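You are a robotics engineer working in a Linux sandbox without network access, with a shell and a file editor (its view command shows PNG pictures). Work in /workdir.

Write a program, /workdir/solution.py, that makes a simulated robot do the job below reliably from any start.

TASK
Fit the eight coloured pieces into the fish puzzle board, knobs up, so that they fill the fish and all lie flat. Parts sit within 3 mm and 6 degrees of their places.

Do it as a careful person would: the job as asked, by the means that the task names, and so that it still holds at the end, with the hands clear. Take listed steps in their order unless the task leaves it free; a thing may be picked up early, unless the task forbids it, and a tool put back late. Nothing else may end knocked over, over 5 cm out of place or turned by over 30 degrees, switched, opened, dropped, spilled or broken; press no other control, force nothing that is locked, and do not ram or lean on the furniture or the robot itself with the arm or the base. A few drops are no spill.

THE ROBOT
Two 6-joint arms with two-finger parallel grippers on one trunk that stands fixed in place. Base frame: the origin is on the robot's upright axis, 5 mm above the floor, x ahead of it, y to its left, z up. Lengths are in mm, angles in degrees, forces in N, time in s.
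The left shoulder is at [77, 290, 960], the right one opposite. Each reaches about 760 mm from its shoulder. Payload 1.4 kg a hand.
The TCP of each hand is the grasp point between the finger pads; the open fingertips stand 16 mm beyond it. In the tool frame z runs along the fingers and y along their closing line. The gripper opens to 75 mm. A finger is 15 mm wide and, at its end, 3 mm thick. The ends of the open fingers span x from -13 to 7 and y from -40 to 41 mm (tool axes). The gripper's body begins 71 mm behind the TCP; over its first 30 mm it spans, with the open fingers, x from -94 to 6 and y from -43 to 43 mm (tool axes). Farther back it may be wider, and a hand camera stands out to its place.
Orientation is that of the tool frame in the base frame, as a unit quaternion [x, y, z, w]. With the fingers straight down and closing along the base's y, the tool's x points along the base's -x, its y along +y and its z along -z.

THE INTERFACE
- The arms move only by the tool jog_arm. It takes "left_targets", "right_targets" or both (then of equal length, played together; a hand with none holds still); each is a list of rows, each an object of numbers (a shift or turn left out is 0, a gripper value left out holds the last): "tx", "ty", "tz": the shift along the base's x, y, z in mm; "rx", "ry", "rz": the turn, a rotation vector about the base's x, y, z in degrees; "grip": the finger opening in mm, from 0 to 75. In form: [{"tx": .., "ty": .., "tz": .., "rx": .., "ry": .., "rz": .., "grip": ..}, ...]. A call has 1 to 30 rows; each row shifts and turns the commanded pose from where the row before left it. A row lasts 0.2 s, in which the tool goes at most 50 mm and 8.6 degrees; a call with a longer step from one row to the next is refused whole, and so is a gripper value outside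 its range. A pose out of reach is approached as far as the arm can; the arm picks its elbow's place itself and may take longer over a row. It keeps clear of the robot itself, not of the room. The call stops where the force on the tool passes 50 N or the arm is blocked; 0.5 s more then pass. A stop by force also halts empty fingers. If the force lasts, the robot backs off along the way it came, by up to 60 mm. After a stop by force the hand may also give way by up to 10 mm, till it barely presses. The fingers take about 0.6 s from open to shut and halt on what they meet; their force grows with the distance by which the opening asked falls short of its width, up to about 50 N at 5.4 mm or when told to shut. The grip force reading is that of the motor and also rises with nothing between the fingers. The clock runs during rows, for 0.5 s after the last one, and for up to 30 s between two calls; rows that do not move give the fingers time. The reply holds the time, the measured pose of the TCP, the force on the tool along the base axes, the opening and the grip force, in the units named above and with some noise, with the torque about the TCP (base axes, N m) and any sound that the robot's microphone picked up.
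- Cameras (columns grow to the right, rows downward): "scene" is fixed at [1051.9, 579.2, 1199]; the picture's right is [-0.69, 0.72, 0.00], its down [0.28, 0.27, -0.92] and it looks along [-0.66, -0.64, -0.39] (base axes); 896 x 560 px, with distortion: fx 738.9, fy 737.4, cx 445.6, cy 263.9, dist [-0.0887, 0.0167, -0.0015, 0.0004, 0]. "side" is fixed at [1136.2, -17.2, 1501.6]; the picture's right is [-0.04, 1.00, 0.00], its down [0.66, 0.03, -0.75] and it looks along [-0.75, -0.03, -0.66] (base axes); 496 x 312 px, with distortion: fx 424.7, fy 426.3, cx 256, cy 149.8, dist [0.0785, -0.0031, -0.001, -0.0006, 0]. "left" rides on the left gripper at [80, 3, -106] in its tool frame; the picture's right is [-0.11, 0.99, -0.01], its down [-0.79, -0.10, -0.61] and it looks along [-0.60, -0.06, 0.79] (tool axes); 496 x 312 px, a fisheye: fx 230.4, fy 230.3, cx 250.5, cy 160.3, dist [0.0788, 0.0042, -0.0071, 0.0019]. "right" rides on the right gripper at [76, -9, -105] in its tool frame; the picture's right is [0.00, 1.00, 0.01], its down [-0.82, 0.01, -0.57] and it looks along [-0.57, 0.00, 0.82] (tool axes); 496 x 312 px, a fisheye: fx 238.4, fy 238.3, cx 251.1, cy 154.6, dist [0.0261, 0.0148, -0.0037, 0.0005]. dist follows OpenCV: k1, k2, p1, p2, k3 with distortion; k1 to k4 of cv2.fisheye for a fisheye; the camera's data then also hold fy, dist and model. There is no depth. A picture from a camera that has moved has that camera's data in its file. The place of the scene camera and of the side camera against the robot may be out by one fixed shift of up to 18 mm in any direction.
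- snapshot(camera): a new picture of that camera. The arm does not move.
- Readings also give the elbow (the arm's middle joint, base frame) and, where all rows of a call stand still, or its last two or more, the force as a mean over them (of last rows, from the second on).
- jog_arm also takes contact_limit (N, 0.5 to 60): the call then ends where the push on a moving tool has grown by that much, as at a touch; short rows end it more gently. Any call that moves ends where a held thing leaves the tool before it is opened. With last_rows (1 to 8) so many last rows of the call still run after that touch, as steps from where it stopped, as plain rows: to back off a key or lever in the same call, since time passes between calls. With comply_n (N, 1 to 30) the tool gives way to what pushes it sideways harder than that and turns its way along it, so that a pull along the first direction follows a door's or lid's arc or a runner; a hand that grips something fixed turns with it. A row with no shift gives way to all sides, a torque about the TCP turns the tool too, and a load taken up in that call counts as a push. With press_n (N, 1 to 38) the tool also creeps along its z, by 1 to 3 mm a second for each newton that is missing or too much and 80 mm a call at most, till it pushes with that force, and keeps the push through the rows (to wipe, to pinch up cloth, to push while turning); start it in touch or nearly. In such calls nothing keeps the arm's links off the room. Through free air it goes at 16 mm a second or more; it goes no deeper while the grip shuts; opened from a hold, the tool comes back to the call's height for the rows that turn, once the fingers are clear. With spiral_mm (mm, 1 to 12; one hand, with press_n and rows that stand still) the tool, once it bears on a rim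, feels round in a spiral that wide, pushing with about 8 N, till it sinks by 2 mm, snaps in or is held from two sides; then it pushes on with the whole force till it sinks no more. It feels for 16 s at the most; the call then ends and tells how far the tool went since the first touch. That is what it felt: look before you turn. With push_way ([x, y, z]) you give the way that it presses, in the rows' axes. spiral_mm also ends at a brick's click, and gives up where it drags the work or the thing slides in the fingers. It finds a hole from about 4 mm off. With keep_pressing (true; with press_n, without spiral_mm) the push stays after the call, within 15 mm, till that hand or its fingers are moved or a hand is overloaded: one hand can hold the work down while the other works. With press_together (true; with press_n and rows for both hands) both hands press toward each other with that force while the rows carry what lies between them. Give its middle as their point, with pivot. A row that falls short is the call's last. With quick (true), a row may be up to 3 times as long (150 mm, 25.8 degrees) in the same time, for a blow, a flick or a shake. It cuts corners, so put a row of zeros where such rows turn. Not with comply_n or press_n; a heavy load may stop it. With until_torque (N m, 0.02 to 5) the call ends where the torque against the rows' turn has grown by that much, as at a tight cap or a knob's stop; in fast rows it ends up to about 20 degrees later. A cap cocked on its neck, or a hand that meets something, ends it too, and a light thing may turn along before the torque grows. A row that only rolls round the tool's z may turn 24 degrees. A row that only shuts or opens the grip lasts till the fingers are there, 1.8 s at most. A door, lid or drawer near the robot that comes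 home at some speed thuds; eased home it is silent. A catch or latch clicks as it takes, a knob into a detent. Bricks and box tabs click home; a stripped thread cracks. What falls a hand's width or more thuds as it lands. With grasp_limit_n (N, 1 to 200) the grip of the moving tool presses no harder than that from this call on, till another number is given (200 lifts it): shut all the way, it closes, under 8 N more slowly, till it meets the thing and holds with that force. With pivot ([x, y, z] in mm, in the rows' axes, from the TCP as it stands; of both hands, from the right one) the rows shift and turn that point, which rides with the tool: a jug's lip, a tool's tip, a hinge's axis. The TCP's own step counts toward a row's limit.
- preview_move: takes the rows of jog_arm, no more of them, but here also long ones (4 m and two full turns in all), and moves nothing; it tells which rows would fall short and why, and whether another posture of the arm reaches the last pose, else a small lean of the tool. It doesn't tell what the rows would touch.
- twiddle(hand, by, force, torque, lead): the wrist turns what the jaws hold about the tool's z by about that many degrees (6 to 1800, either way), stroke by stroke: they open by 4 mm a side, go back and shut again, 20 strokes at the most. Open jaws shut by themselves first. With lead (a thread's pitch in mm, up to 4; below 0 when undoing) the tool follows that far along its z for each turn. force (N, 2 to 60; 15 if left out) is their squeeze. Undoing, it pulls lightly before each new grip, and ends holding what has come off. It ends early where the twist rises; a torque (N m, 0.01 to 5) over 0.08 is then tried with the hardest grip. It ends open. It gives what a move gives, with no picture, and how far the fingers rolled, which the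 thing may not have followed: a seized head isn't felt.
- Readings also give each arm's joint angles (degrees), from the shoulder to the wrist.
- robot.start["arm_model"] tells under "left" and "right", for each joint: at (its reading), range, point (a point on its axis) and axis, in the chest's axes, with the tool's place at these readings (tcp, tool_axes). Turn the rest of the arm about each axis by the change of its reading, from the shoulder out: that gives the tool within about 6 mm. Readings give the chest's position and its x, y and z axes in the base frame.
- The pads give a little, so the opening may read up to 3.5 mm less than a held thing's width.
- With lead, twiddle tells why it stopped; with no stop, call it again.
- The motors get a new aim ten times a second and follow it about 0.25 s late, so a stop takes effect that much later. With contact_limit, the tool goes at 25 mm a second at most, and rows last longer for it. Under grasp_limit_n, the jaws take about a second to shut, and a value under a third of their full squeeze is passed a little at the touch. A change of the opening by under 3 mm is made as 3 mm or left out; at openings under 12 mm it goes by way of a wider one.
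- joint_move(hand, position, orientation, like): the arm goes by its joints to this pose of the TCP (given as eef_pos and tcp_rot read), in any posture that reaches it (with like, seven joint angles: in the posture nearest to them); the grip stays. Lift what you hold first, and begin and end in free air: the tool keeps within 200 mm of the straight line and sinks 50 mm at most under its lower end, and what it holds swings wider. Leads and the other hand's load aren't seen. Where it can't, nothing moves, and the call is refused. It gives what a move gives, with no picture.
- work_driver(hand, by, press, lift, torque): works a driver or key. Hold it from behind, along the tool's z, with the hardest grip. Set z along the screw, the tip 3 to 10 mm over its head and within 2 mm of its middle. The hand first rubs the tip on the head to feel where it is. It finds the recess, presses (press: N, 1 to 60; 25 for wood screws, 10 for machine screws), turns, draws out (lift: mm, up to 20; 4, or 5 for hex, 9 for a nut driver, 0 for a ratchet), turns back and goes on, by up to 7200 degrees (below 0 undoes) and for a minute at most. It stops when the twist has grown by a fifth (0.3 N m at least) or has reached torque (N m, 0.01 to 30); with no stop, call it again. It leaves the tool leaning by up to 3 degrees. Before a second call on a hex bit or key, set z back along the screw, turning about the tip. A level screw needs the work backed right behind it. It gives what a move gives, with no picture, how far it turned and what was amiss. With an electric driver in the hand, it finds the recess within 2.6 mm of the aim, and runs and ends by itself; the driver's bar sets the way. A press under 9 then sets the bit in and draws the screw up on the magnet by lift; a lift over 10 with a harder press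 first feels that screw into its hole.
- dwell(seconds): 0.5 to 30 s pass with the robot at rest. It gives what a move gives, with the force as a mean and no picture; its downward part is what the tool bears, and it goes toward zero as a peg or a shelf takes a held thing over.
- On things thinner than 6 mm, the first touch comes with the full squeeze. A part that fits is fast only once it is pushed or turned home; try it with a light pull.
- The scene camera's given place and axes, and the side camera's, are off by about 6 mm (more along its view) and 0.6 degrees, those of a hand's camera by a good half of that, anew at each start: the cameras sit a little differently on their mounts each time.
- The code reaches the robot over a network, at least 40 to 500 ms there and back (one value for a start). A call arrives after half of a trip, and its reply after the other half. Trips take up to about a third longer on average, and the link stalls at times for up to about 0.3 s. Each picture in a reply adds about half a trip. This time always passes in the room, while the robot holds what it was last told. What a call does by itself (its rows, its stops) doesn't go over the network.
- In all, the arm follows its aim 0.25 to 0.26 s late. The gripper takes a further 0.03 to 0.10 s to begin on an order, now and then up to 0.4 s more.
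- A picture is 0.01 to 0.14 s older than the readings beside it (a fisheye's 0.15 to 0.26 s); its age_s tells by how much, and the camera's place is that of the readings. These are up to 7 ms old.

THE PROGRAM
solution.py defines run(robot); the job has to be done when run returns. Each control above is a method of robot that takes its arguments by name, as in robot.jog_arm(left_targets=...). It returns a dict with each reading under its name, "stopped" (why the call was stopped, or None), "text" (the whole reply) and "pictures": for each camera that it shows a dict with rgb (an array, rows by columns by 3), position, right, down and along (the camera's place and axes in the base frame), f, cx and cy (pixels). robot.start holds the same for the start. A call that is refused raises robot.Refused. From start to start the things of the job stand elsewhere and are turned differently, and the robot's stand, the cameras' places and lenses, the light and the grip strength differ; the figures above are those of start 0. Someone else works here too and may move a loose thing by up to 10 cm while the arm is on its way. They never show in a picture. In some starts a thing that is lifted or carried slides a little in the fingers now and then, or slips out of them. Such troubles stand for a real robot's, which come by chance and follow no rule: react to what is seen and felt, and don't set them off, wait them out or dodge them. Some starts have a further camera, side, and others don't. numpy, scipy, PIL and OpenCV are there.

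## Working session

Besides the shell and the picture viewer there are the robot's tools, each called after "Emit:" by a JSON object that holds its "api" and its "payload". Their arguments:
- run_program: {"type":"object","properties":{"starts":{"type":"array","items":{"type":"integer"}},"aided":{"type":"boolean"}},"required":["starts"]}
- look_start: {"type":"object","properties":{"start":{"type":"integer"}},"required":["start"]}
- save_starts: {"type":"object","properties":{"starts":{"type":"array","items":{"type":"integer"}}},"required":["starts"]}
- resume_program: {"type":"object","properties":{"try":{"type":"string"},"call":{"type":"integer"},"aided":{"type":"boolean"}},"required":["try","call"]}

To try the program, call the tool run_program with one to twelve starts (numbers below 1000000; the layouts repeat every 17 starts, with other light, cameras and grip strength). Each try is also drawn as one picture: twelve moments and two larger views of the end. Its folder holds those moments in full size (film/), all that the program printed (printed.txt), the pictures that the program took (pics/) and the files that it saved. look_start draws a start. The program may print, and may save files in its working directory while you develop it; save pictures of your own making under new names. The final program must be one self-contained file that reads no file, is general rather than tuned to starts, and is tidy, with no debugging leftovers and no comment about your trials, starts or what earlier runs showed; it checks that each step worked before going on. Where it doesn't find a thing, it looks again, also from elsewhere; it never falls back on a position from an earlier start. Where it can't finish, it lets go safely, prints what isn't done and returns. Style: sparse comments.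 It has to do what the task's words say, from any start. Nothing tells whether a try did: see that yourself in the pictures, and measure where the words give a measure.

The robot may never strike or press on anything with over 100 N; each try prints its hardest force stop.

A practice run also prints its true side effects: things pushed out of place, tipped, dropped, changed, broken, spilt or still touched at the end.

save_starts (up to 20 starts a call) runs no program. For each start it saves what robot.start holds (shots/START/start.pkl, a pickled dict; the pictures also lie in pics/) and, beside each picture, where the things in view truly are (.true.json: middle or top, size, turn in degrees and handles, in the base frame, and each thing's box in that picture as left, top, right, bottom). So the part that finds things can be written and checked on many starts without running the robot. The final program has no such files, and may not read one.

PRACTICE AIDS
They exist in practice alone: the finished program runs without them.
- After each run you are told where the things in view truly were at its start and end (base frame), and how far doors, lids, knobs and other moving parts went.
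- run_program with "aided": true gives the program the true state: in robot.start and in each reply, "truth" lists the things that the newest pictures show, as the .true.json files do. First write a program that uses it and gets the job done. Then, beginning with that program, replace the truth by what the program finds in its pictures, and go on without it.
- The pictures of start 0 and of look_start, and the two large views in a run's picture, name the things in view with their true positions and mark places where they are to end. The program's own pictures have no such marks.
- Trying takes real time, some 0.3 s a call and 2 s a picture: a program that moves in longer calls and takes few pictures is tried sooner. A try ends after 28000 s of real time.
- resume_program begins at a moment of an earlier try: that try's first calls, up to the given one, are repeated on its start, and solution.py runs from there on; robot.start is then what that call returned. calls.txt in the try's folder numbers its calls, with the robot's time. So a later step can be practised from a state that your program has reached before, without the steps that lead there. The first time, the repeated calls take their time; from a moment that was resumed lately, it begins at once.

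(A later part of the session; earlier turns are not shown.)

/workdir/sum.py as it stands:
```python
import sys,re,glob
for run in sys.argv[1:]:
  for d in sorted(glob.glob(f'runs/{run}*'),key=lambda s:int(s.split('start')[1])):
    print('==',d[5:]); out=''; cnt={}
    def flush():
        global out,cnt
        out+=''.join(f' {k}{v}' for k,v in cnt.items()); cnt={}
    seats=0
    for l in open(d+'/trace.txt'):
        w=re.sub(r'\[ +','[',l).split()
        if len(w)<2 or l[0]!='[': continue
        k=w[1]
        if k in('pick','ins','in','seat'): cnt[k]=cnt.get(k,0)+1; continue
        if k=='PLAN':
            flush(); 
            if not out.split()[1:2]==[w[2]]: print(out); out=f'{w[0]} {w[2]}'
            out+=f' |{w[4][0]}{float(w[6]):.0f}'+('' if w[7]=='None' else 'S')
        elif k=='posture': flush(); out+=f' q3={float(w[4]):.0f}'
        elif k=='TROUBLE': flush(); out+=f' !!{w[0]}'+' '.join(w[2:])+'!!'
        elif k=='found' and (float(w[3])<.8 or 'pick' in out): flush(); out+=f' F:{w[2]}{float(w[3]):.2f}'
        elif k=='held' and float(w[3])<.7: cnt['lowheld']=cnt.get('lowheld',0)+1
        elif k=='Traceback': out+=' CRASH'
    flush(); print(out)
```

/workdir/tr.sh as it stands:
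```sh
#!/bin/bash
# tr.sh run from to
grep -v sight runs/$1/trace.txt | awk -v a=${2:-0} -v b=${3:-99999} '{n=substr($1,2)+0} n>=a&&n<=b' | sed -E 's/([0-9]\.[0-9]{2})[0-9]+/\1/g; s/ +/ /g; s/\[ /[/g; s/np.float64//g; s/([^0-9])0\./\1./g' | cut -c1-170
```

Emit:
{"api": "run_program", "payload": {"starts": [2,5,6,7,8,9,10,28], "aided": true}}

```text
start 2: the program ran to its end; ended at 679 s after 449 calls; force stops 0; side effects: none; picture: runs/020_start2/film.png
truly, at the start (base frame, mm): fish puzzle board middle [407.0, -74.0, 752.0], turned -85.0 degrees; yellow puzzle piece middle [237.0, 371.0, 756.0], turned -113.0 degrees; teal puzzle piece middle [255.0, 225.0, 756.0], turned 169.0 degrees; white puzzle piece middle [362.0, 402.0, 756.0], turned 9.0 degrees; orange puzzle piece middle [272.0, 134.0, 756.0], turned -100.0 degrees; blue puzzle piece middle [452.0, -361.0, 756.0], turned 45.0 degrees; red puzzle piece middle [227.0, -126.0, 756.0], turned -1.0 degrees; green puzzle piece middle [433.0, -276.0, 756.0], turned 24.0 degrees; purple puzzle piece middle [290.0, -355.0, 756.0], turned 136.0 degrees; flat table carton first short flap middle [491.0, 234.0, 807.0], turned to -0.0 degrees (shut 0.0, open 110.0); flat table carton back long flap middle [473.0, 306.0, 812.0], turned to -0.0 degrees (shut 0.0, open 110.0); flat table carton front long flap middle [523.0, 300.0, 812.0], turned to -0.0 degrees (shut 0.0, open 110.0); flat table carton middle [498.0, 303.0, 773.0], turned 84.0 degrees; flat table carton second short flap middle [505.0, 372.0, 807.0], turned to -0.0 degrees (shut 0.0, open 110.0)
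truly, at the end (base frame, mm): fish puzzle board middle [407.0, -74.0, 752.0], turned -85.0 degrees; yellow puzzle piece middle [397.0, 28.0, 774.0], turned -85.0 degrees; teal puzzle piece middle [430.0, -16.0, 774.0], turned -85.0 degrees; white puzzle piece middle [384.0, -25.0, 774.0], turned -84.0 degrees; orange puzzle piece middle [406.0, -68.0, 774.0], turned -84.0 degrees; blue puzzle piece middle [411.0, -116.0, 774.0], turned -85.0 degrees; red puzzle piece middle [416.0, -168.0, 774.0], turned -84.0 degrees; green puzzle piece middle [467.0, -61.0, 774.0], turned -84.0 degrees; purple puzzle piece middle [347.0, -82.0, 774.0], turned -84.0 degrees; flat table carton back long flap middle [473.0, 306.0, 812.0], turned to -0.0 degrees (shut 0.0, open 110.0); flat table carton second short flap middle [505.0, 372.0, 807.0], turned to -0.0 degrees (shut 0.0, open 110.0); tall table carton back long flap middle [562.0, 491.0, 888.0], turned to -0.0 degrees (shut 0.0, open 110.0); flat table carton front long flap middle [523.0, 300.0, 812.0], turned to -0.0 degrees (shut 0.0, open 110.0); flat table carton middle [498.0, 303.0, 773.0], turned 84.0 degrees; flat table carton first short flap middle [491.0, 234.0, 807.0], turned to -0.0 degrees (shut 0.0, open 110.0); tall table carton first short flap middle [587.0, 442.0, 884.0], turned to -0.0 degrees (shut 0.0, open 110.0)
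truly, parts that move: flat table carton first short flap turns from 0 (shut) to 110 (open) degrees: -0 at the start, -0 to -0 on the way, -0 at the end; flat table carton back long flap turns from 0 (shut) to 110 (open) degrees: -0 at the start, -0 to -0 on the way, -0 at the end; flat table carton front long flap turns from 0 (shut) to 110 (open) degrees: -0 at the start, -0 to -0 on the way, -0 at the end; flat table carton second short flap turns from 0 (shut) to 110 (open) degrees: -0 at the start, -0 to -0 on the way, -0 at the end; tall table carton first short flap turns from 0 (shut) to 110 (open) degrees: -0 at the start, -0 to -0 on the way, -0 at the end; tall table carton back long flap turns from 0 (shut) to 110 (open) degrees: -0 at the start, -0 to -0 on the way, -0 at the end; tall table carton second short flap turns from 0 (shut) to 110 (open) degrees: -0 at the start, -0 to -0 on the way, -0 at the end; tall table carton front long flap turns from 0 (shut) to 110 (open) degrees: -0 at the start, -0 to -0 on the way, -0 at the end
All eight pieces sit flat in the board.
calls 449 clock 678.9 real 786 cpu 49

start 5: the program ran to its end; ended at 1386 s after 641 calls; force stops 0; side effects: fish waist on the floor; fish waist was dropped, not set down; picture: runs/020_start5/film.png
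truly, at the start (base frame, mm): fish puzzle board middle [497.0, -62.0, 761.0], turned 173.0 degrees; yellow puzzle piece middle [549.0, -408.0, 765.0], turned -1.0 degrees; teal puzzle piece middle [419.0, 135.0, 765.0], turned 21.0 degrees; white puzzle piece middle [550.0, 397.0, 765.0], turned -54.0 degrees; orange puzzle piece middle [379.0, -301.0, 765.0], turned -124.0 degrees; blue puzzle piece middle [448.0, -409.0, 765.0], turned -106.0 degrees; red puzzle piece middle [569.0, 87.0, 765.0], turned 106.0 degrees; green puzzle piece middle [530.0, -264.0, 765.0], turned 177.0 degrees; purple puzzle piece middle [426.0, 280.0, 765.0], turned 28.0 degrees; flat table carton first short flap middle [670.0, 175.0, 815.0], turned to -0.0 degrees (shut 0.0, open 110.0); flat table carton back long flap middle [665.0, 245.0, 819.0], turned to -0.0 degrees (shut 0.0, open 110.0)
truly, at the end (base frame, mm): fish puzzle board middle [497.0, -62.0, 761.0], turned 173.0 degrees; yellow puzzle piece middle [590.0, -73.0, 781.0], turned 173.0 degrees; teal puzzle piece middle [544.0, -93.0, 781.0], turned 173.0 degrees; white puzzle piece middle [544.0, -50.0, 781.0], turned 173.0 degrees; orange puzzle piece middle [502.0, -62.0, 781.0], turned 173.0 degrees; blue puzzle piece middle [146.0, -73.0, 54.0], turned 177.0 degrees; red puzzle piece middle [411.0, -51.0, 781.0], turned 173.0 degrees; green puzzle piece middle [496.0, -117.0, 781.0], turned 173.0 degrees; purple puzzle piece middle [501.0, -6.0, 781.0], turned 173.0 degrees
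truly, parts that move: flat table carton first short flap turns from 0 (shut) to 110 (open) degrees: -0 at the start, -0 to -0 on the way, -0 at the end; flat table carton back long flap turns from 0 (shut) to 110 (open) degrees: -0 at the start, -0 to -0 on the way, -0 at the end; flat table carton front long flap turns from 0 (shut) to 110 (open) degrees: -0 at the start, -0 to -0 on the way, -0 at the end; flat table carton second short flap turns from 0 (shut) to 110 (open) degrees: -0 at the start, -0 to -0 on the way, -0 at the end; tall table carton back long flap turns from 0 (shut) to 110 (open) degrees: -0 at the start, -0 to -0 on the way, -0 at the end; tall table carton first short flap turns from 0 (shut) to 110 (open) degrees: -0 at the start, -0 to -0 on the way, -0 at the end; tall table carton second short flap turns from 0 (shut) to 110 (open) degrees: -0 at the start, -0 to -0 on the way, -0 at the end; tall table carton front long flap turns from 0 (shut) to 110 (open) degrees: -0 at the start, -0 to -0 on the way, -0 at the end
Trying again: lost sight of the teal piece.
Trying again: lost sight of the board.
Trying again: the blue piece is not to be seen.
Trying again: the blue piece is not to be seen.
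Trying again: the blue piece is not to be seen.
Trying again: the blue piece is not to be seen.
Trying again: the blue piece is not to be seen.
Not in the board: blue.
calls 641 clock 1385.4 real 1279 cpu 115

start 6: the program ran to its end; ended at 1145 s after 738 calls; force stops 0; side effects: none; picture: runs/020_start6/film.png
truly, at the start (base frame, mm): fish puzzle board middle [428.0, -14.0, 763.0], turned -81.0 degrees; yellow puzzle piece middle [472.0, -328.0, 767.0], turned -34.0 degrees; teal puzzle piece middle [353.0, -345.0, 767.0], turned -45.0 degrees; white puzzle piece middle [374.0, 383.0, 767.0], turned -143.0 degrees; orange puzzle piece middle [240.0, 142.0, 767.0], turned -9.0 degrees; blue puzzle piece middle [392.0, 217.0, 767.0], turned -169.0 degrees; red puzzle piece middle [359.0, -229.0, 767.0], turned 87.0 degrees; green puzzle piece middle [270.0, 310.0, 767.0], turned -166.0 degrees; purple puzzle piece middle [462.0, -221.0, 767.0], turned -165.0 degrees; flat table carton back long flap middle [493.0, 357.0, 823.0], turned to -0.0 degrees (shut 0.0, open 110.0); flat table carton second short flap middle [525.0, 422.0, 818.0], turned to -0.0 degrees (shut 0.0, open 110.0); flat table carton first short flap middle [511.0, 285.0, 818.0], turned to -0.0 degrees (shut 0.0, open 110.0); flat table carton front long flap middle [543.0, 351.0, 823.0], turned to -0.0 degrees (shut 0.0, open 110.0); flat table carton middle [518.0, 354.0, 784.0], turned 84.0 degrees; tall table carton first short flap middle [563.0, 576.0, 900.0], turned to -0.0 degrees (shut 0.0, open 110.0); tall table carton back long flap middle [537.0, 627.0, 904.0], turned to -0.0 degrees (shut 0.0, open 110.0)
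truly, at the end (base frame, mm): fish puzzle board middle [428.0, -14.0, 763.0], turned -81.0 degrees; yellow puzzle piece middle [413.0, 82.0, 784.0], turned -82.0 degrees; teal puzzle piece middle [448.0, 42.0, 784.0], turned -81.0 degrees; white puzzle piece middle [404.0, 31.0, 784.0], turned -81.0 degrees; orange puzzle piece middle [428.0, -9.0, 784.0], turned -81.0 degrees; blue puzzle piece middle [435.0, -55.0, 784.0], turned -82.0 degrees; red puzzle piece middle [442.0, -104.0, 784.0], turned -81.0 degrees; green puzzle piece middle [486.0, 1.0, 784.0], turned -81.0 degrees; purple puzzle piece middle [372.0, -25.0, 784.0], turned -81.0 degrees; flat table carton back long flap middle [493.0, 356.0, 823.0], turned to -0.0 degrees (shut 0.0, open 110.0); flat table carton second short flap middle [525.0, 422.0, 818.0], turned to -0.0 degrees (shut 0.0, open 110.0); flat table carton first short flap middle [512.0, 285.0, 818.0], turned to -0.0 degrees (shut 0.0, open 110.0); flat table carton front long flap middle [544.0, 351.0, 823.0], turned to -0.0 degrees (shut 0.0, open 110.0); flat table carton middle [519.0, 354.0, 784.0], turned 85.0 degrees; tall table carton first short flap middle [563.0, 576.0, 900.0], turned to -0.0 degrees (shut 0.0, open 110.0); tall table carton back long flap middle [537.0, 627.0, 904.0], turned to -0.0 degrees (shut 0.0, open 110.0)
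truly, parts that move: flat table carton back long flap turns from 0 (shut) to 110 (open) degrees: -0 at the start, -0 to -0 on the way, -0 at the end; flat table carton second short flap turns from 0 (shut) to 110 (open) degrees: -0 at the start, -0 to -0 on the way, -0 at the end; flat table carton first short flap turns from 0 (shut) to 110 (open) degrees: -0 at the start, -0 to -0 on the way, -0 at the end; flat table carton front long flap turns from 0 (shut) to 110 (open) degrees: -0 at the start, -0 to -0 on the way, -0 at the end; tall table carton first short flap turns from 0 (shut) to 110 (open) degrees: -0 at the start, -0 to -0 on the way, -0 at the end; tall table carton back long flap turns from 0 (shut) to 110 (open) degrees: -0 at the start, -0 to -0 on the way, -0 at the end
Trying again: the left arm stopped: stopped in row 6 (left hand): the held thing left the tool; the commanded pose is now the measured one.
Trying again: the right arm stopped: stopped in row 23 (right hand): the held thing left the tool; the commanded pose is now the measured one.
Trying again: the left arm stopped: out of reach.
All eight pieces sit flat in the board.
calls 738 clock 1144.5 real 1114 cpu 90

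start 7: the program ran to its end; ended at 774 s after 630 calls; force stops 0; side effects: none; picture: runs/020_start7/film.png
truly, at the start (base frame, mm): fish puzzle board middle [497.0, -185.0, 752.0], turned -76.0 degrees; yellow puzzle piece middle [516.0, -392.0, 755.0], turned 97.0 degrees; teal puzzle piece middle [352.0, 106.0, 755.0], turned -43.0 degrees; white puzzle piece middle [371.0, -518.0, 755.0], turned 172.0 degrees; orange puzzle piece middle [385.0, 11.0, 755.0], turned 83.0 degrees; blue puzzle piece middle [450.0, 231.0, 755.0], turned -51.0 degrees; red puzzle piece middle [388.0, -427.0, 755.0], turned 21.0 degrees; green puzzle piece middle [502.0, 89.0, 755.0], turned -113.0 degrees; purple puzzle piece middle [586.0, -507.0, 755.0], turned 11.0 degrees; tall table carton back long flap middle [678.0, 428.0, 886.0], turned to -0.0 degrees (shut 0.0, open 110.0); flat table carton back long flap middle [604.0, 174.0, 813.0], turned to -0.0 degrees (shut 0.0, open 110.0); flat table carton second short flap middle [642.0, 239.0, 808.0], turned to -0.0 degrees (shut 0.0, open 110.0); tall table carton first short flap middle [706.0, 382.0, 881.0], turned to -0.0 degrees (shut 0.0, open 110.0); flat table carton middle [629.0, 170.0, 773.0], turned 80.0 degrees; flat table carton front long flap middle [655.0, 165.0, 813.0], turned to -0.0 degrees (shut 0.0, open 110.0); tall table carton middle [710.0, 425.0, 810.0], turned 85.0 degrees
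truly, at the end (base frame, mm): fish puzzle board middle [497.0, -185.0, 752.0], turned -76.0 degrees; yellow puzzle piece middle [473.0, -91.0, 772.0], turned -76.0 degrees; teal puzzle piece middle [510.0, -127.0, 772.0], turned -76.0 degrees; white puzzle piece middle [468.0, -142.0, 772.0], turned -76.0 degrees; orange puzzle piece middle [495.0, -180.0, 772.0], turned -75.0 degrees; blue puzzle piece middle [507.0, -224.0, 772.0], turned -75.0 degrees; red puzzle piece middle [520.0, -272.0, 772.0], turned -75.0 degrees; green puzzle piece middle [552.0, -165.0, 772.0], turned -76.0 degrees; purple puzzle piece middle [442.0, -202.0, 772.0], turned -75.0 degrees; tall table carton back long flap middle [678.0, 428.0, 886.0], turned to -0.0 degrees (shut 0.0, open 110.0); flat table carton back long flap middle [604.0, 174.0, 813.0], turned to -0.0 degrees (shut 0.0, open 110.0)
truly, parts that move: tall table carton back long flap turns from 0 (shut) to 110 (open) degrees: -0 at the start, -0 to -0 on the way, -0 at the end; flat table carton back long flap turns from 0 (shut) to 110 (open) degrees: -0 at the start, -0 to -0 on the way, -0 at the end; flat table carton second short flap turns from 0 (shut) to 110 (open) degrees: -0 at the start, -0 to -0 on the way, -0 at the end; tall table carton first short flap turns from 0 (shut) to 110 (open) degrees: -0 at the start, -0 to -0 on the way, -0 at the end; flat table carton front long flap turns from 0 (shut) to 110 (open) degrees: -0 at the start, -0 to -0 on the way, -0 at the end; flat table carton first short flap turns from 0 (shut) to 110 (open) degrees: -0 at the start, -0 to -0 on the way, -0 at the end; tall table carton front long flap turns from 0 (shut) to 110 (open) degrees: -0 at the start, -0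 to -0 on the way, -0 at the end; tall table carton second short flap turns from 0 (shut) to 110 (open) degrees: -0 at the start, -0 to -0 on the way, -0 at the end
Trying again: the teal piece does not go in.
Trying again: lost sight of the blue piece.
All eight pieces sit flat in the board.
calls 630 clock 774.0 real 808 cpu 57

start 8: the program ran to its end; ended at 1069 s after 646 calls; force stops 0; side effects: none; picture: runs/020_start8/film.png
truly, at the start (base frame, mm): fish puzzle board middle [431.0, -149.0, 752.0], turned -6.0 degrees; yellow puzzle piece middle [330.0, -431.0, 756.0], turned 108.0 degrees; teal puzzle piece middle [361.0, 46.0, 756.0], turned -37.0 degrees; white puzzle piece middle [367.0, 177.0, 756.0], turned 158.0 degrees; orange puzzle piece middle [463.0, -331.0, 756.0], turned -9.0 degrees; blue puzzle piece middle [502.0, -457.0, 756.0], turned 64.0 degrees; red puzzle piece middle [334.0, -333.0, 756.0], turned 76.0 degrees; green puzzle piece middle [474.0, 159.0, 756.0], turned -62.0 degrees; purple puzzle piece middle [374.0, 305.0, 756.0], turned 63.0 degrees; flat table carton first short flap middle [615.0, 147.0, 806.0], turned to -0.0 degrees (shut 0.0, open 110.0); flat table carton back long flap middle [613.0, 219.0, 810.0], turned to -0.0 degrees (shut 0.0, open 110.0); carving wrapped in paper middle [700.0, -228.0, 756.0], turned 167.0 degrees; pale pink wrapping sheet middle [694.0, -345.0, 746.0], its own corners [[806.0, -427.0, 742.0], [814.0, -271.0, 753.0], [583.0, -262.0, 749.0], [575.0, -417.0, 747.0]], 100% lying open; pale pink wrapping sheet middle [711.0, -376.0, 754.0], its own corners [[761.0, -507.0, 756.0], [813.0, -282.0, 765.0], [659.0, -246.0, 770.0], [609.0, -469.0, 742.0]],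 100% lying open; flat table carton front long flap middle [660.0, 203.0, 810.0], turned to -0.0 degrees (shut 0.0, open 110.0); flat table carton middle [637.0, 211.0, 772.0], turned 71.0 degrees
truly, at the end (base frame, mm): fish puzzle board middle [431.0, -149.0, 752.0], turned -6.0 degrees; yellow puzzle piece middle [331.0, -140.0, 773.0], turned -6.0 degrees; teal puzzle piece middle [379.0, -116.0, 773.0], turned -6.0 degrees; white puzzle piece middle [380.0, -162.0, 773.0], turned -6.0 degrees; orange puzzle piece middle [426.0, -148.0, 773.0], turned -6.0 degrees; blue puzzle piece middle [473.0, -153.0, 773.0], turned -5.0 degrees; red puzzle piece middle [523.0, -157.0, 773.0], turned -5.0 degrees; green puzzle piece middle [431.0, -88.0, 773.0], turned -5.0 degrees; purple puzzle piece middle [428.0, -209.0, 773.0], turned -5.0 degrees; tall table carton first short flap middle [674.0, 412.0, 879.0], turned to -0.0 degrees (shut 0.0, open 110.0); flat table carton back long flap middle [613.0, 219.0, 810.0], turned to -0.0 degrees (shut 0.0, open 110.0); tall table carton back long flap middle [683.0, 464.0, 883.0], turned to -0.0 degrees (shut 0.0, open 110.0); flat table carton second short flap middle [659.0, 275.0, 806.0], turned to -0.0 degrees (shut 0.0, open 110.0); flat table carton first short flap middle [615.0, 147.0, 806.0], turned to -0.0 degrees (shut 0.0, open 110.0)
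truly, parts that move: flat table carton first short flap turns from 0 (shut) to 110 (open) degrees: -0 at the start, -0 to -0 on the way, -0 at the end; flat table carton back long flap turns from 0 (shut) to 110 (open) degrees: -0 at the start, -0 to -0 on the way, -0 at the end; flat table carton front long flap turns from 0 (shut) to 110 (open) degrees: -0 at the start, -0 to -0 on the way, -0 at the end; flat table carton second short flap turns from 0 (shut) to 110 (open) degrees: -0 at the start, -0 to -0 on the way, -0 at the end; tall table carton first short flap turns from 0 (shut) to 110 (open) degrees: -0 at the start, -0 to -0 on the way, -0 at the end; tall table carton back long flap turns from 0 (shut) to 110 (open) degrees: -0 at the start, -0 to -0 on the way, -0 at the end; tall table carton front long flap turns from 0 (shut) to 110 (open) degrees: -0 at the start, -0 to -0 on the way, -0 at the end
Trying again: lost sight of the blue piece.
Trying again: lost sight of the purple piece.
Giving up: the board is not to be seen.
All eight pieces sit flat in the board.
calls 646 clock 1069.0 real 1084 cpu 83

start 9: the program ran to its end; ended at 797 s after 533 calls; force stops 0; side effects: none; picture: runs/020_start9/film.png
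truly, at the start (base frame, mm): fish puzzle board middle [549.0, -202.0, 762.0], turned -89.0 degrees; yellow puzzle piece middle [468.0, 340.0, 766.0], turned 180.0 degrees; teal puzzle piece middle [408.0, -41.0, 766.0], turned -34.0 degrees; white puzzle piece middle [413.0, 43.0, 766.0], turned -1.0 degrees; orange puzzle piece middle [537.0, 18.0, 766.0], turned 71.0 degrees; blue puzzle piece middle [441.0, -444.0, 766.0], turned 147.0 degrees; red puzzle piece middle [392.0, -278.0, 766.0], turned 5.0 degrees; green puzzle piece middle [494.0, 139.0, 766.0], turned -147.0 degrees; purple puzzle piece middle [619.0, -412.0, 766.0], turned 94.0 degrees; tall table carton back long flap middle [733.0, 407.0, 900.0], turned to -0.0 degrees (shut 0.0, open 110.0); tall table carton first short flap middle [741.0, 353.0, 895.0], turned to -0.0 degrees (shut 0.0, open 110.0); flat table carton back long flap middle [671.0, 186.0, 820.0], turned to -0.0 degrees (shut 0.0, open 110.0)
truly, at the end (base frame, mm): fish puzzle board middle [549.0, -202.0, 762.0], turned -89.0 degrees; yellow puzzle piece middle [547.0, -111.0, 781.0], turned -89.0 degrees; teal puzzle piece middle [573.0, -152.0, 781.0], turned -89.0 degrees; white puzzle piece middle [532.0, -157.0, 781.0], turned -89.0 degrees; orange puzzle piece middle [549.0, -197.0, 781.0], turned -89.0 degrees; blue puzzle piece middle [549.0, -240.0, 781.0], turned -89.0 degrees; red puzzle piece middle [550.0, -286.0, 781.0], turned -89.0 degrees; green puzzle piece middle [603.0, -196.0, 781.0], turned -89.0 degrees; purple puzzle piece middle [495.0, -205.0, 781.0], turned -89.0 degrees
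truly, parts that move: tall table carton back long flap turns from 0 (shut) to 110 (open) degrees: -0 at the start, -0 to -0 on the way, -0 at the end; tall table carton first short flap turns from 0 (shut) to 110 (open) degrees: -0 at the start, -0 to -0 on the way, -0 at the end; flat table carton back long flap turns from 0 (shut) to 110 (open) degrees: -0 at the start, -0 to -0 on the way, -0 at the end; flat table carton first short flap turns from 0 (shut) to 110 (open) degrees: -0 at the start, -0 to -0 on the way, -0 at the end; flat table carton front long flap turns from 0 (shut) to 110 (open) degrees: -0 at the start, -0 to -0 on the way, -0 at the end; flat table carton second short flap turns from 0 (shut) to 110 (open) degrees: -0 at the start, -0 to -0 on the way, -0 at the end; tall table carton front long flap turns from 0 (shut) to 110 (open) degrees: -0 at the start, -0 to -0 on the way, -0 at the end
All eight pieces sit flat in the board.
calls 533 clock 796.6 real 808 cpu 50

start 10: the program ran to its end; ended at 988 s after 727 calls; force stops 0; side effects: none; picture: runs/020_start10/film.png
truly, at the start (base frame, mm): fish puzzle board middle [458.0, -154.0, 758.0], turned 16.0 degrees; yellow puzzle piece middle [578.0, -340.0, 761.0], turned 112.0 degrees; teal puzzle piece middle [368.0, 172.0, 761.0], turned 167.0 degrees; white puzzle piece middle [552.0, -427.0, 761.0], turned 157.0 degrees; orange puzzle piece middle [425.0, 397.0, 761.0], turned -43.0 degrees; blue puzzle piece middle [417.0, -429.0, 761.0], turned 147.0 degrees; red puzzle piece middle [376.0, -354.0, 761.0], turned 109.0 degrees; green puzzle piece middle [562.0, 81.0, 761.0], turned 17.0 degrees; purple puzzle piece middle [426.0, 96.0, 761.0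], turned -14.0 degrees; flat table carton first short flap middle [595.0, 173.0, 815.0], turned to -0.0 degrees (shut 0.0, open 110.0); flat table carton back long flap middle [579.0, 246.0, 820.0], turned to -0.0 degrees (shut 0.0, open 110.0); flat table carton front long flap middle [630.0, 239.0, 820.0], turned to -0.0 degrees (shut 0.0, open 110.0); flat table carton middle [605.0, 242.0, 780.0], turned 82.0 degrees; flat table carton second short flap middle [614.0, 312.0, 815.0], turned to -0.0 degrees (shut 0.0, open 110.0); tall table carton first short flap middle [618.0, 404.0, 883.0], turned to -0.0 degrees (shut 0.0, open 110.0); dark red pen middle [671.0, 245.0, 754.0], turned 82.0 degrees
truly, at the end (base frame, mm): fish puzzle board middle [458.0, -154.0, 758.0], turned 16.0 degrees; yellow puzzle piece middle [373.0, -178.0, 776.0], turned 15.0 degrees; teal puzzle piece middle [404.0, -143.0, 776.0], turned 16.0 degrees; white puzzle piece middle [420.0, -181.0, 776.0], turned 16.0 degrees; orange puzzle piece middle [453.0, -155.0, 776.0], turned 16.0 degrees; blue puzzle piece middle [493.0, -143.0, 776.0], turned 15.0 degrees; red puzzle piece middle [536.0, -132.0, 776.0], turned 16.0 degrees; green puzzle piece middle [438.0, -104.0, 776.0], turned 16.0 degrees; purple puzzle piece middle [473.0, -203.0, 776.0], turned 17.0 degrees; tall table carton back long flap middle [587.0, 446.0, 888.0], turned to -0.0 degrees (shut 0.0, open 110.0); tall table carton first short flap middle [618.0, 404.0, 883.0], turned to -0.0 degrees (shut 0.0, open 110.0); flat table carton back long flap middle [579.0, 246.0, 820.0], turned to -0.0 degrees (shut 0.0, open 110.0); tall table carton middle [617.0, 446.0, 814.0], turned 91.0 degrees; tall table carton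 front long flap middle [648.0, 446.0, 888.0], turned to -0.0 degrees (shut 0.0, open 110.0); flat table carton second short flap middle [614.0, 312.0, 815.0], turned to -0.0 degrees (shut 0.0, open 110.0); flat table carton middle [605.0, 242.0, 780.0], turned 82.0 degrees
truly, parts that move: flat table carton first short flap turns from 0 (shut) to 110 (open) degrees: -0 at the start, -0 to -0 on the way, -0 at the end; flat table carton back long flap turns from 0 (shut) to 110 (open) degrees: -0 at the start, -0 to -0 on the way, -0 at the end; flat table carton front long flap turns from 0 (shut) to 110 (open) degrees: -0 at the start, -0 to -0 on the way, -0 at the end; flat table carton second short flap turns from 0 (shut) to 110 (open) degrees: -0 at the start, -0 to -0 on the way, -0 at the end; tall table carton first short flap turns from 0 (shut) to 110 (open) degrees: -0 at the start, -0 to -0 on the way, -0 at the end; tall table carton back long flap turns from 0 (shut) to 110 (open) degrees: -0 at the start, -0 to -0 on the way, -0 at the end; tall table carton front long flap turns from 0 (shut) to 110 (open) degrees: -0 at the start, -0 to -0 on the way, -0 at the end; tall table carton second short flap turns from 0 (shut) to 110 (open) degrees: -0 at the start, -0 to -0 on the way, -0 at the end
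All eight pieces sit flat in the board.
calls 727 clock 988.2 real 1038 cpu 77

start 28: the program ran to its end; ended at 4014 s after 3325 calls; force stops 0; side effects: fish dorsal was dropped, not set down; picture: runs/020_start28/film.png
truly, at the start (base frame, mm): fish puzzle board middle [469.0, -118.0, 769.0], turned 4.0 degrees; yellow puzzle piece middle [521.0, -393.0, 773.0], turned 48.0 degrees; teal puzzle piece middle [377.0, 178.0, 773.0], turned 173.0 degrees; white puzzle piece middle [418.0, -409.0, 773.0], turned -39.0 degrees; orange puzzle piece middle [389.0, 38.0, 773.0], turned 108.0 degrees; blue puzzle piece middle [540.0, -307.0, 773.0], turned -91.0 degrees; red puzzle piece middle [368.0, -312.0, 773.0], turned 75.0 degrees; green puzzle piece middle [590.0, 59.0, 773.0], turned -40.0 degrees; purple puzzle piece middle [422.0, 432.0, 773.0], turned 8.0 degrees; flat table carton first short flap middle [617.0, 211.0, 822.0], turned to -0.0 degrees (shut 0.0, open 110.0); flat table carton back long flap middle [607.0, 280.0, 827.0], turned to -0.0 degrees (shut 0.0, open 110.0); flat table carton front long flap middle [654.0, 271.0, 827.0], turned to -0.0 degrees (shut 0.0, open 110.0); flat table carton middle [630.0, 276.0, 790.0], turned 78.0 degrees; flat table carton second short flap middle [644.0, 340.0, 822.0], turned to -0.0 degrees (shut 0.0, open 110.0)
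truly, at the end (base frame, mm): fish puzzle board middle [469.0, -118.0, 769.0], turned 4.0 degrees; yellow puzzle piece middle [378.0, -124.0, 788.0], turned 3.0 degrees; teal puzzle piece middle [417.0, -96.0, 788.0], turned 4.0 degrees; white puzzle piece middle [424.0, -137.0, 788.0], turned 3.0 degrees; orange puzzle piece middle [463.0, -119.0, 788.0], turned 4.0 degrees; blue puzzle piece middle [505.0, -116.0, 788.0], turned 3.0 degrees; red puzzle piece middle [551.0, -113.0, 788.0], turned 4.0 degrees; green puzzle piece middle [478.0, -189.0, 796.0], turned -46.0 degrees; purple puzzle piece middle [481.0, -279.0, 776.0], turned -7.0 degrees; flat table carton back long flap middle [607.0, 280.0, 827.0], turned to -0.0 degrees (shut 0.0, open 110.0); tall table carton first short flap middle [650.0, 493.0, 907.0], turned to -0.0 degrees (shut 0.0, open 110.0); flat table carton second short flap middle [644.0, 340.0, 822.0], turned to -0.0 degrees (shut 0.0, open 110.0); flat table carton first short flap middle [617.0, 211.0, 822.0], turned to -0.0 degrees (shut 0.0, open 110.0); tall table carton back long flap middle [676.0, 544.0, 912.0], turned to -0.0 degrees (shut 0.0, open 110.0); flat table carton middle [630.0, 276.0, 790.0], turned 78.0 degrees; flat table carton front long flap middle [654.0, 271.0, 827.0], turned to -0.0 degrees (shut 0.0, open 110.0)
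truly, parts that move: flat table carton first short flap turns from 0 (shut) to 110 (open) degrees: -0 at the start, -0 to -0 on the way, -0 at the end; flat table carton back long flap turns from 0 (shut) to 110 (open) degrees: -0 at the start, -0 to -0 on the way, -0 at the end; flat table carton front long flap turns from 0 (shut) to 110 (open) degrees: -0 at the start, -0 to -0 on the way, -0 at the end; flat table carton second short flap turns from 0 (shut) to 110 (open) degrees: -0 at the start, -0 to -0 on the way, -0 at the end; tall table carton first short flap turns from 0 (shut) to 110 (open) degrees: -0 at the start, -0 to -0 on the way, -0 at the end; tall table carton back long flap turns from 0 (shut) to 110 (open) degrees: -0 at the start, -0 to -0 on the way, -0 at the end; tall table carton front long flap turns from 0 (shut) to 110 (open) degrees: -0 at the start, -0 to -0 on the way, -0 at the end
Trying again: the red piece does not go in.
Trying again: the green piece does not go in.
Trying again: lost sight of the green piece.
Trying again: the green piece is not in the hand.
Trying again: the purple piece does not go in.
Trying again: the purple piece does not go in.
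Trying again: lost sight of the board.
Trying again: the green piece does not go in.
Trying again: the green piece does not go in.
Trying again: the green piece does not go in.
Trying again: lost sight of the board.
Trying again: the purple piece is not to be seen.
Trying again: the purple piece is not to be seen.
Not in the board: green, purple.
calls 3325 clock 4014.1 real 4235 cpu 341
```

```bash
cd /workdir; python sum.py 020 | cut -c1-330
```

```text
== 020_start2

[57] yellow |l8 pick2 q3=94 ins4 in1 seat1
[82] teal |l-10 pick2 q3=70 ins18 in2 seat3
[144] white |l0 pick1 q3=72 ins14 in2 seat1
[191] orange |r8 pick2 q3=98 ins13 in1 seat1
[236] blue |r0 pick2 q3=96 ins14 in2 seat1
[284] red |r0 pick2 q3=87 ins18 in1 seat1
[338] green |r0 pick3 q3=74 ins18 in2 seat1
[395] purple |r0 pick3 q3=101 ins12 in2 seat11
== 020_start5

[55] yellow |r26S pick2 |r36 pick2 q3=63 ins3 in3 seat1
[99] teal |l8S pick2 |r26 pick1 !![125]lost sight of the teal piece!! F:teal0.86 |r26 pick2 q3=64 ins8 in1 seat1
[167] white |l15S pick2 |r31 pick2 q3=61 ins17 in1 seat1
[238] orange |r-10 pick2 q3=54 ins8 in3 seat1
[277] blue |r0 pick3 !![290]lost sight of the board!! seat7 F:blue0.68 F:blue0.68 !![348]the blue piece is not to be seen!! F:blue0.68 F:blue0.68 !![380]the blue piece is not to be seen!!
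[381] red |l26 pick2 q3=76 ins11 in1 seat1
[421] green |r0 pick3 q3=70 ins19 lowheld1 in1 seat1
[479] purple |l-10 pick2 q3=59 ins17 in1 seat1 F:blue0.68 F:blue0.68 !![567]the blue piece is not to be seen!! F:blue0.68 F:blue0.68 !![599]the blue piece is not to be seen!! F:blue0.68 F:blue0.68 !![631]the blue piece is not to be seen!! seat8
== 020_start6

[56] yellow |r21 pick2 q3=66 ins10 in3 seat1
[99] teal |r8S pick2 |l0 pick3 q3=79 ins8 in3 seat2
[165] white |l0 pick1 q3=71 ins7 in3 seat1
[200] orange |l0 pick2 q3=68 ins14 in1 seat1
[245] blue |l21 pick2 !![256]the left arm stopped: stopped in row 6 (left hand): the held thing left the tool; the commanded pose is now the measured one!! seat6 F:blue0.92 |r36S pick2 |r0 pick3 !![306]the right arm stopped: stopped in row 23 (right hand): the held thing left the tool; the commanded pose is now the measured one!
[397] red |r0 pick2 q3=83 ins13 in1 seat1
[441] green |l26 pick1 q3=61 ins29 !![511]the left arm stopped: out of reach!! seat9 F:green0.84 |r-10 pick2 q3=53 ins30 in1 seat2 F:green0.75 |r21 pick2 lowheld1 q3=67 ins18 lowheld1 in2 seat1
[688] purple |r0 pick2 q3=80 ins9 in3 seat9
== 020_start7

[55] yellow |r0 pick5 q3=73 ins4 in1 seat1
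[88] teal |r-10 pick4 q3=71 ins70 !![249]the teal piece does not go in!! seat4 F:teal0.91 |r0 pick2 q3=67 ins9 in1 seat1
[300] white |r0 pick4 q3=76 ins13 in1 seat1
[348] orange |r0 pick2 q3=71 ins22 lowheld2 in2 seat1
[412] blue |l8S !![415]lost sight of the blue piece!! |l8S pick2 |r0 pick1 q3=74 ins13 in1 seat1
[479] red |r0 pick2 q3=75 ins13 in1 seat1
[522] green |r26 pick4 q3=67 ins14 in3 seat1
[576] purple |r31S pick2 |r0 pick2 q3=99 ins7 in2 seat10
== 020_start8

[57] yellow |r0 pick1 q3=122 ins6 in2 seat1
[90] teal |r0 pick2 q3=96 ins7 lowheld3 in3 seat1
[126] white |l8S pick2 |r0 pick2 q3=116 ins9 in1 seat1
[182] orange |r0 pick2 q3=79 ins18 in1 seat1
[235] blue |r8 pick1 !![241]lost sight of the blue piece!! F:blue0.88 |r8 pick3 q3=77 ins9 in3 seat1
[287] red |r-10 pick3 q3=63 ins22 in2 seat1
[352] green |l8S pick2 |r0 pick2 q3=75 ins22 in3 seat2
[440] purple |l8S !![444]lost sight of the purple piece!! |l8S pick2 |r0 pick2 q3=88 ins16 in1 seat2 F:purple0.86 |r0 pick2 q3=82 ins18 in2 seat11 F:green0.84
[590] green |r0 pick3 lowheld1 q3=75 ins10 in2 seat1
== 020_start9

[53] yellow |l8S pick2 |r45 pick3 q3=79 ins9 in3 seat1
[117] teal |r26 pick2 q3=70 ins5 in2 seat1
[146] white |r8 pick2 q3=57 ins14 in1 seat1
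[191] orange |l31S pick5 |r0 pick2 q3=59 ins14 in1 seat1
[261] blue |r21 pick4 q3=75 ins15 in1 seat1
[314] red |r15 pick2 q3=65 ins33 in1 seat1
[399] green |l8S pick2 |r31 pick2 q3=71 ins21 in1 seat1
[478] purple |r31S pick2 |r0 pick2 q3=73 ins8 in1 seat9
== 020_start10
 F:teal0.78 F:white0.72
[56] yellow |r-10 pick4 q3=86 ins6 in3 seat1
[95] teal |l8S pick3 |r0 pick2 q3=88 ins17 in1 seat2
[170] white |r-10 pick4 q3=95 ins8 in3 seat1
[213] orange |l8S pick2 |r0 pick2 q3=86 ins14 in2 seat1
[280] blue |r0 pick2 q3=72 ins22 in1 seat1
[343] red |r21 pick2 q3=64 ins30 lowheld3 in1 seat1
[420] green |l26S pick6 |r0 pick3 q3=78 ins58 lowheld1 in3 seat1
[590] purple |r21 pick2 q3=90 ins54 in2 seat11
== 020_start28

[54] yellow |r0 pick4 q3=91 ins4 in1 seat1
[84] teal |r31S pick2 |r0 pick3 q3=90 ins5 in2 seat2 F:teal0.84 |r0 pick2 q3=75 ins10 in1 seat1
[175] white |r0 pick2 q3=83 ins14 in3 seat1
[226] orange |r8 pick2 q3=70 ins29 in1 seat2
[304] blue |r15 pick3 q3=67 ins15 in1 seat1
[353] red |r26 pick2 q3=73 ins98 lowheld1 !![566]the red piece does not go in!! seat7 F:red0.84 |r26 pick2 q3=67 ins22 in1 seat1
[658] green |l36S pick3 |r0 pick2 q3=66 ins180 !![1062]the green piece does not go in!! seat7 F:green0.86 |r15 !![1091]lost sight of the green piece!! F:green0.78 |r15 pick7 !![1120]the green piece is not in the hand!! seat7
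[1125] purple |l8S pick2 |r0 pick6 q3=71 ins132 !![1434]the purple piece does not go in!! F:purple0.84 |r8 pick4 q3=74 ins180 !![1854]the purple piece does not go in!! F:purple0.83 |r0 pick4 !![1903]lost sight of the board!! seat8 F:green0.75
[1936] green |r15 pick8 q3=81 ins180 !![2330]the green piece does not go in!! F:green0.87 |r15 pick2 q3=67 ins180 !![2745]the green piece does not go in!! seat8 F:green0.80 |r0 pick5 q3=64 ins180 lowheld3 !![3156]the green piece does not go in!! F:purple0.81
[3189] purple |r8S pick3 |r0 pick6 !![3228]lost sight of the board!! seat9 F:purple0.68 F:purple0.68 !![3288]the purple piece is not to be seen!! F:purple0.68 F:purple0.68 !![3319]the purple piece is not to be seen!! seat8
```

```bash
cd /workdir && ./tr.sh 020_start5 275 320; cat show.py; python show.py 020_start5 f 287 290 293 296 2>&1 | tail -3
```

```text
[277] seat orange .91 [-.39 .19 -.02 .17 .28 -.14] .29
[277] PLAN blue .26 right lean 7.01e-15 None
[281] pick [-.96 -.26 -4.25 .16 1.07 .41] .92 3.91
[283] pick [-3.26 .4 -1.95 .29 1.48 .15] .91 3.78
[285] pick [.09 -.23 -.28 .15 .92 .04] .87 3.32
[287] held blue .92 0 [.13 -.4 -.16 .17 .11 .04] 11.2
[290] held blue .92 0 [-.01 .15 -.19 .06 -.07 -.31] 11.2
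[290] lost board {'board': (.49), 'yellow': (.15), 'teal': (.19), 'white': (.16), 'orange': (.52), 'blue': (.93)}
[310] seat yellow .96 [.26 -.29 .6 .42 1.39 1.4 ] 1.29
[310] seat teal .87 [.59 -.21 1.99 -.82 1.93 -.54] 3.26
[310] seat white .95 [.18 -.8 .02 -.35 -.72 .74] .49
[310] seat orange .87 [-.96 -.33 -.37 -.58 .42 .11] .24
[310] seat blue colour [182.71 144.01 118.53] [189.34 149.44 122.58]
[312] seat teal .84 [.48 -.2 2.7 -.3 1.26 -.13] 3.48
[314] seat teal .92 [-.08 -1.22 2.2 -.16 -.38 .3 ] 2.50
import sys,rec
from main import *
run=sys.argv[1]; C=rec.load(f'runs/{run}/calls.pkl'); V={d['n']:d for d in rec.load(f'runs/{run}/views.pkl') if d['kind']=='view'}
crop=sys.argv[2]=='c'; ims=[]; S=None; k=4 if crop else 1.9
for n in map(int,sys.argv[3:]):
    while C[n][0]!='snapshot': n-=1
    v=View(list(C[n][2]['pictures'].values())[0]); im=cv2.resize(cv2.resize(v.rgb,(496,312)),None,fx=k,fy=k,interpolation=cv2.INTER_CUBIC)
    if n in V:
        d=V[n]; S=S or {m:Shape(m,d['scale']) for m in(BOARD,*PIECES)}; v.blind=np.unpackbits(d['blind']).reshape(v.blind.shape); P={m:inv(d['camera'])@p for m,p in d['places'].items()}
        for m in P:
            for p in v.project(apply(P[m],v.visible_edges(S,P,m)[0])): cv2.circle(im,np.rint(((p+.5)*k-.5)*16).astype(int),10,(255,0,255) if m==d['held'] else (0,255,0),-1,cv2.LINE_AA,4)
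    if crop: im=im[50*k:220*k,130*k:370*k].copy()
    cv2.putText(im,str(n),(10,30),0,1,(255,0,0),2); ims.append(im)
if len(ims)%2 and len(ims)>1: ims.append(ims[0]*0)
cv2.imwrite('my/b.png',np.vstack([np.hstack(ims[i:i+2]) for i in range(0,len(ims),2)])[...,::-1])
```

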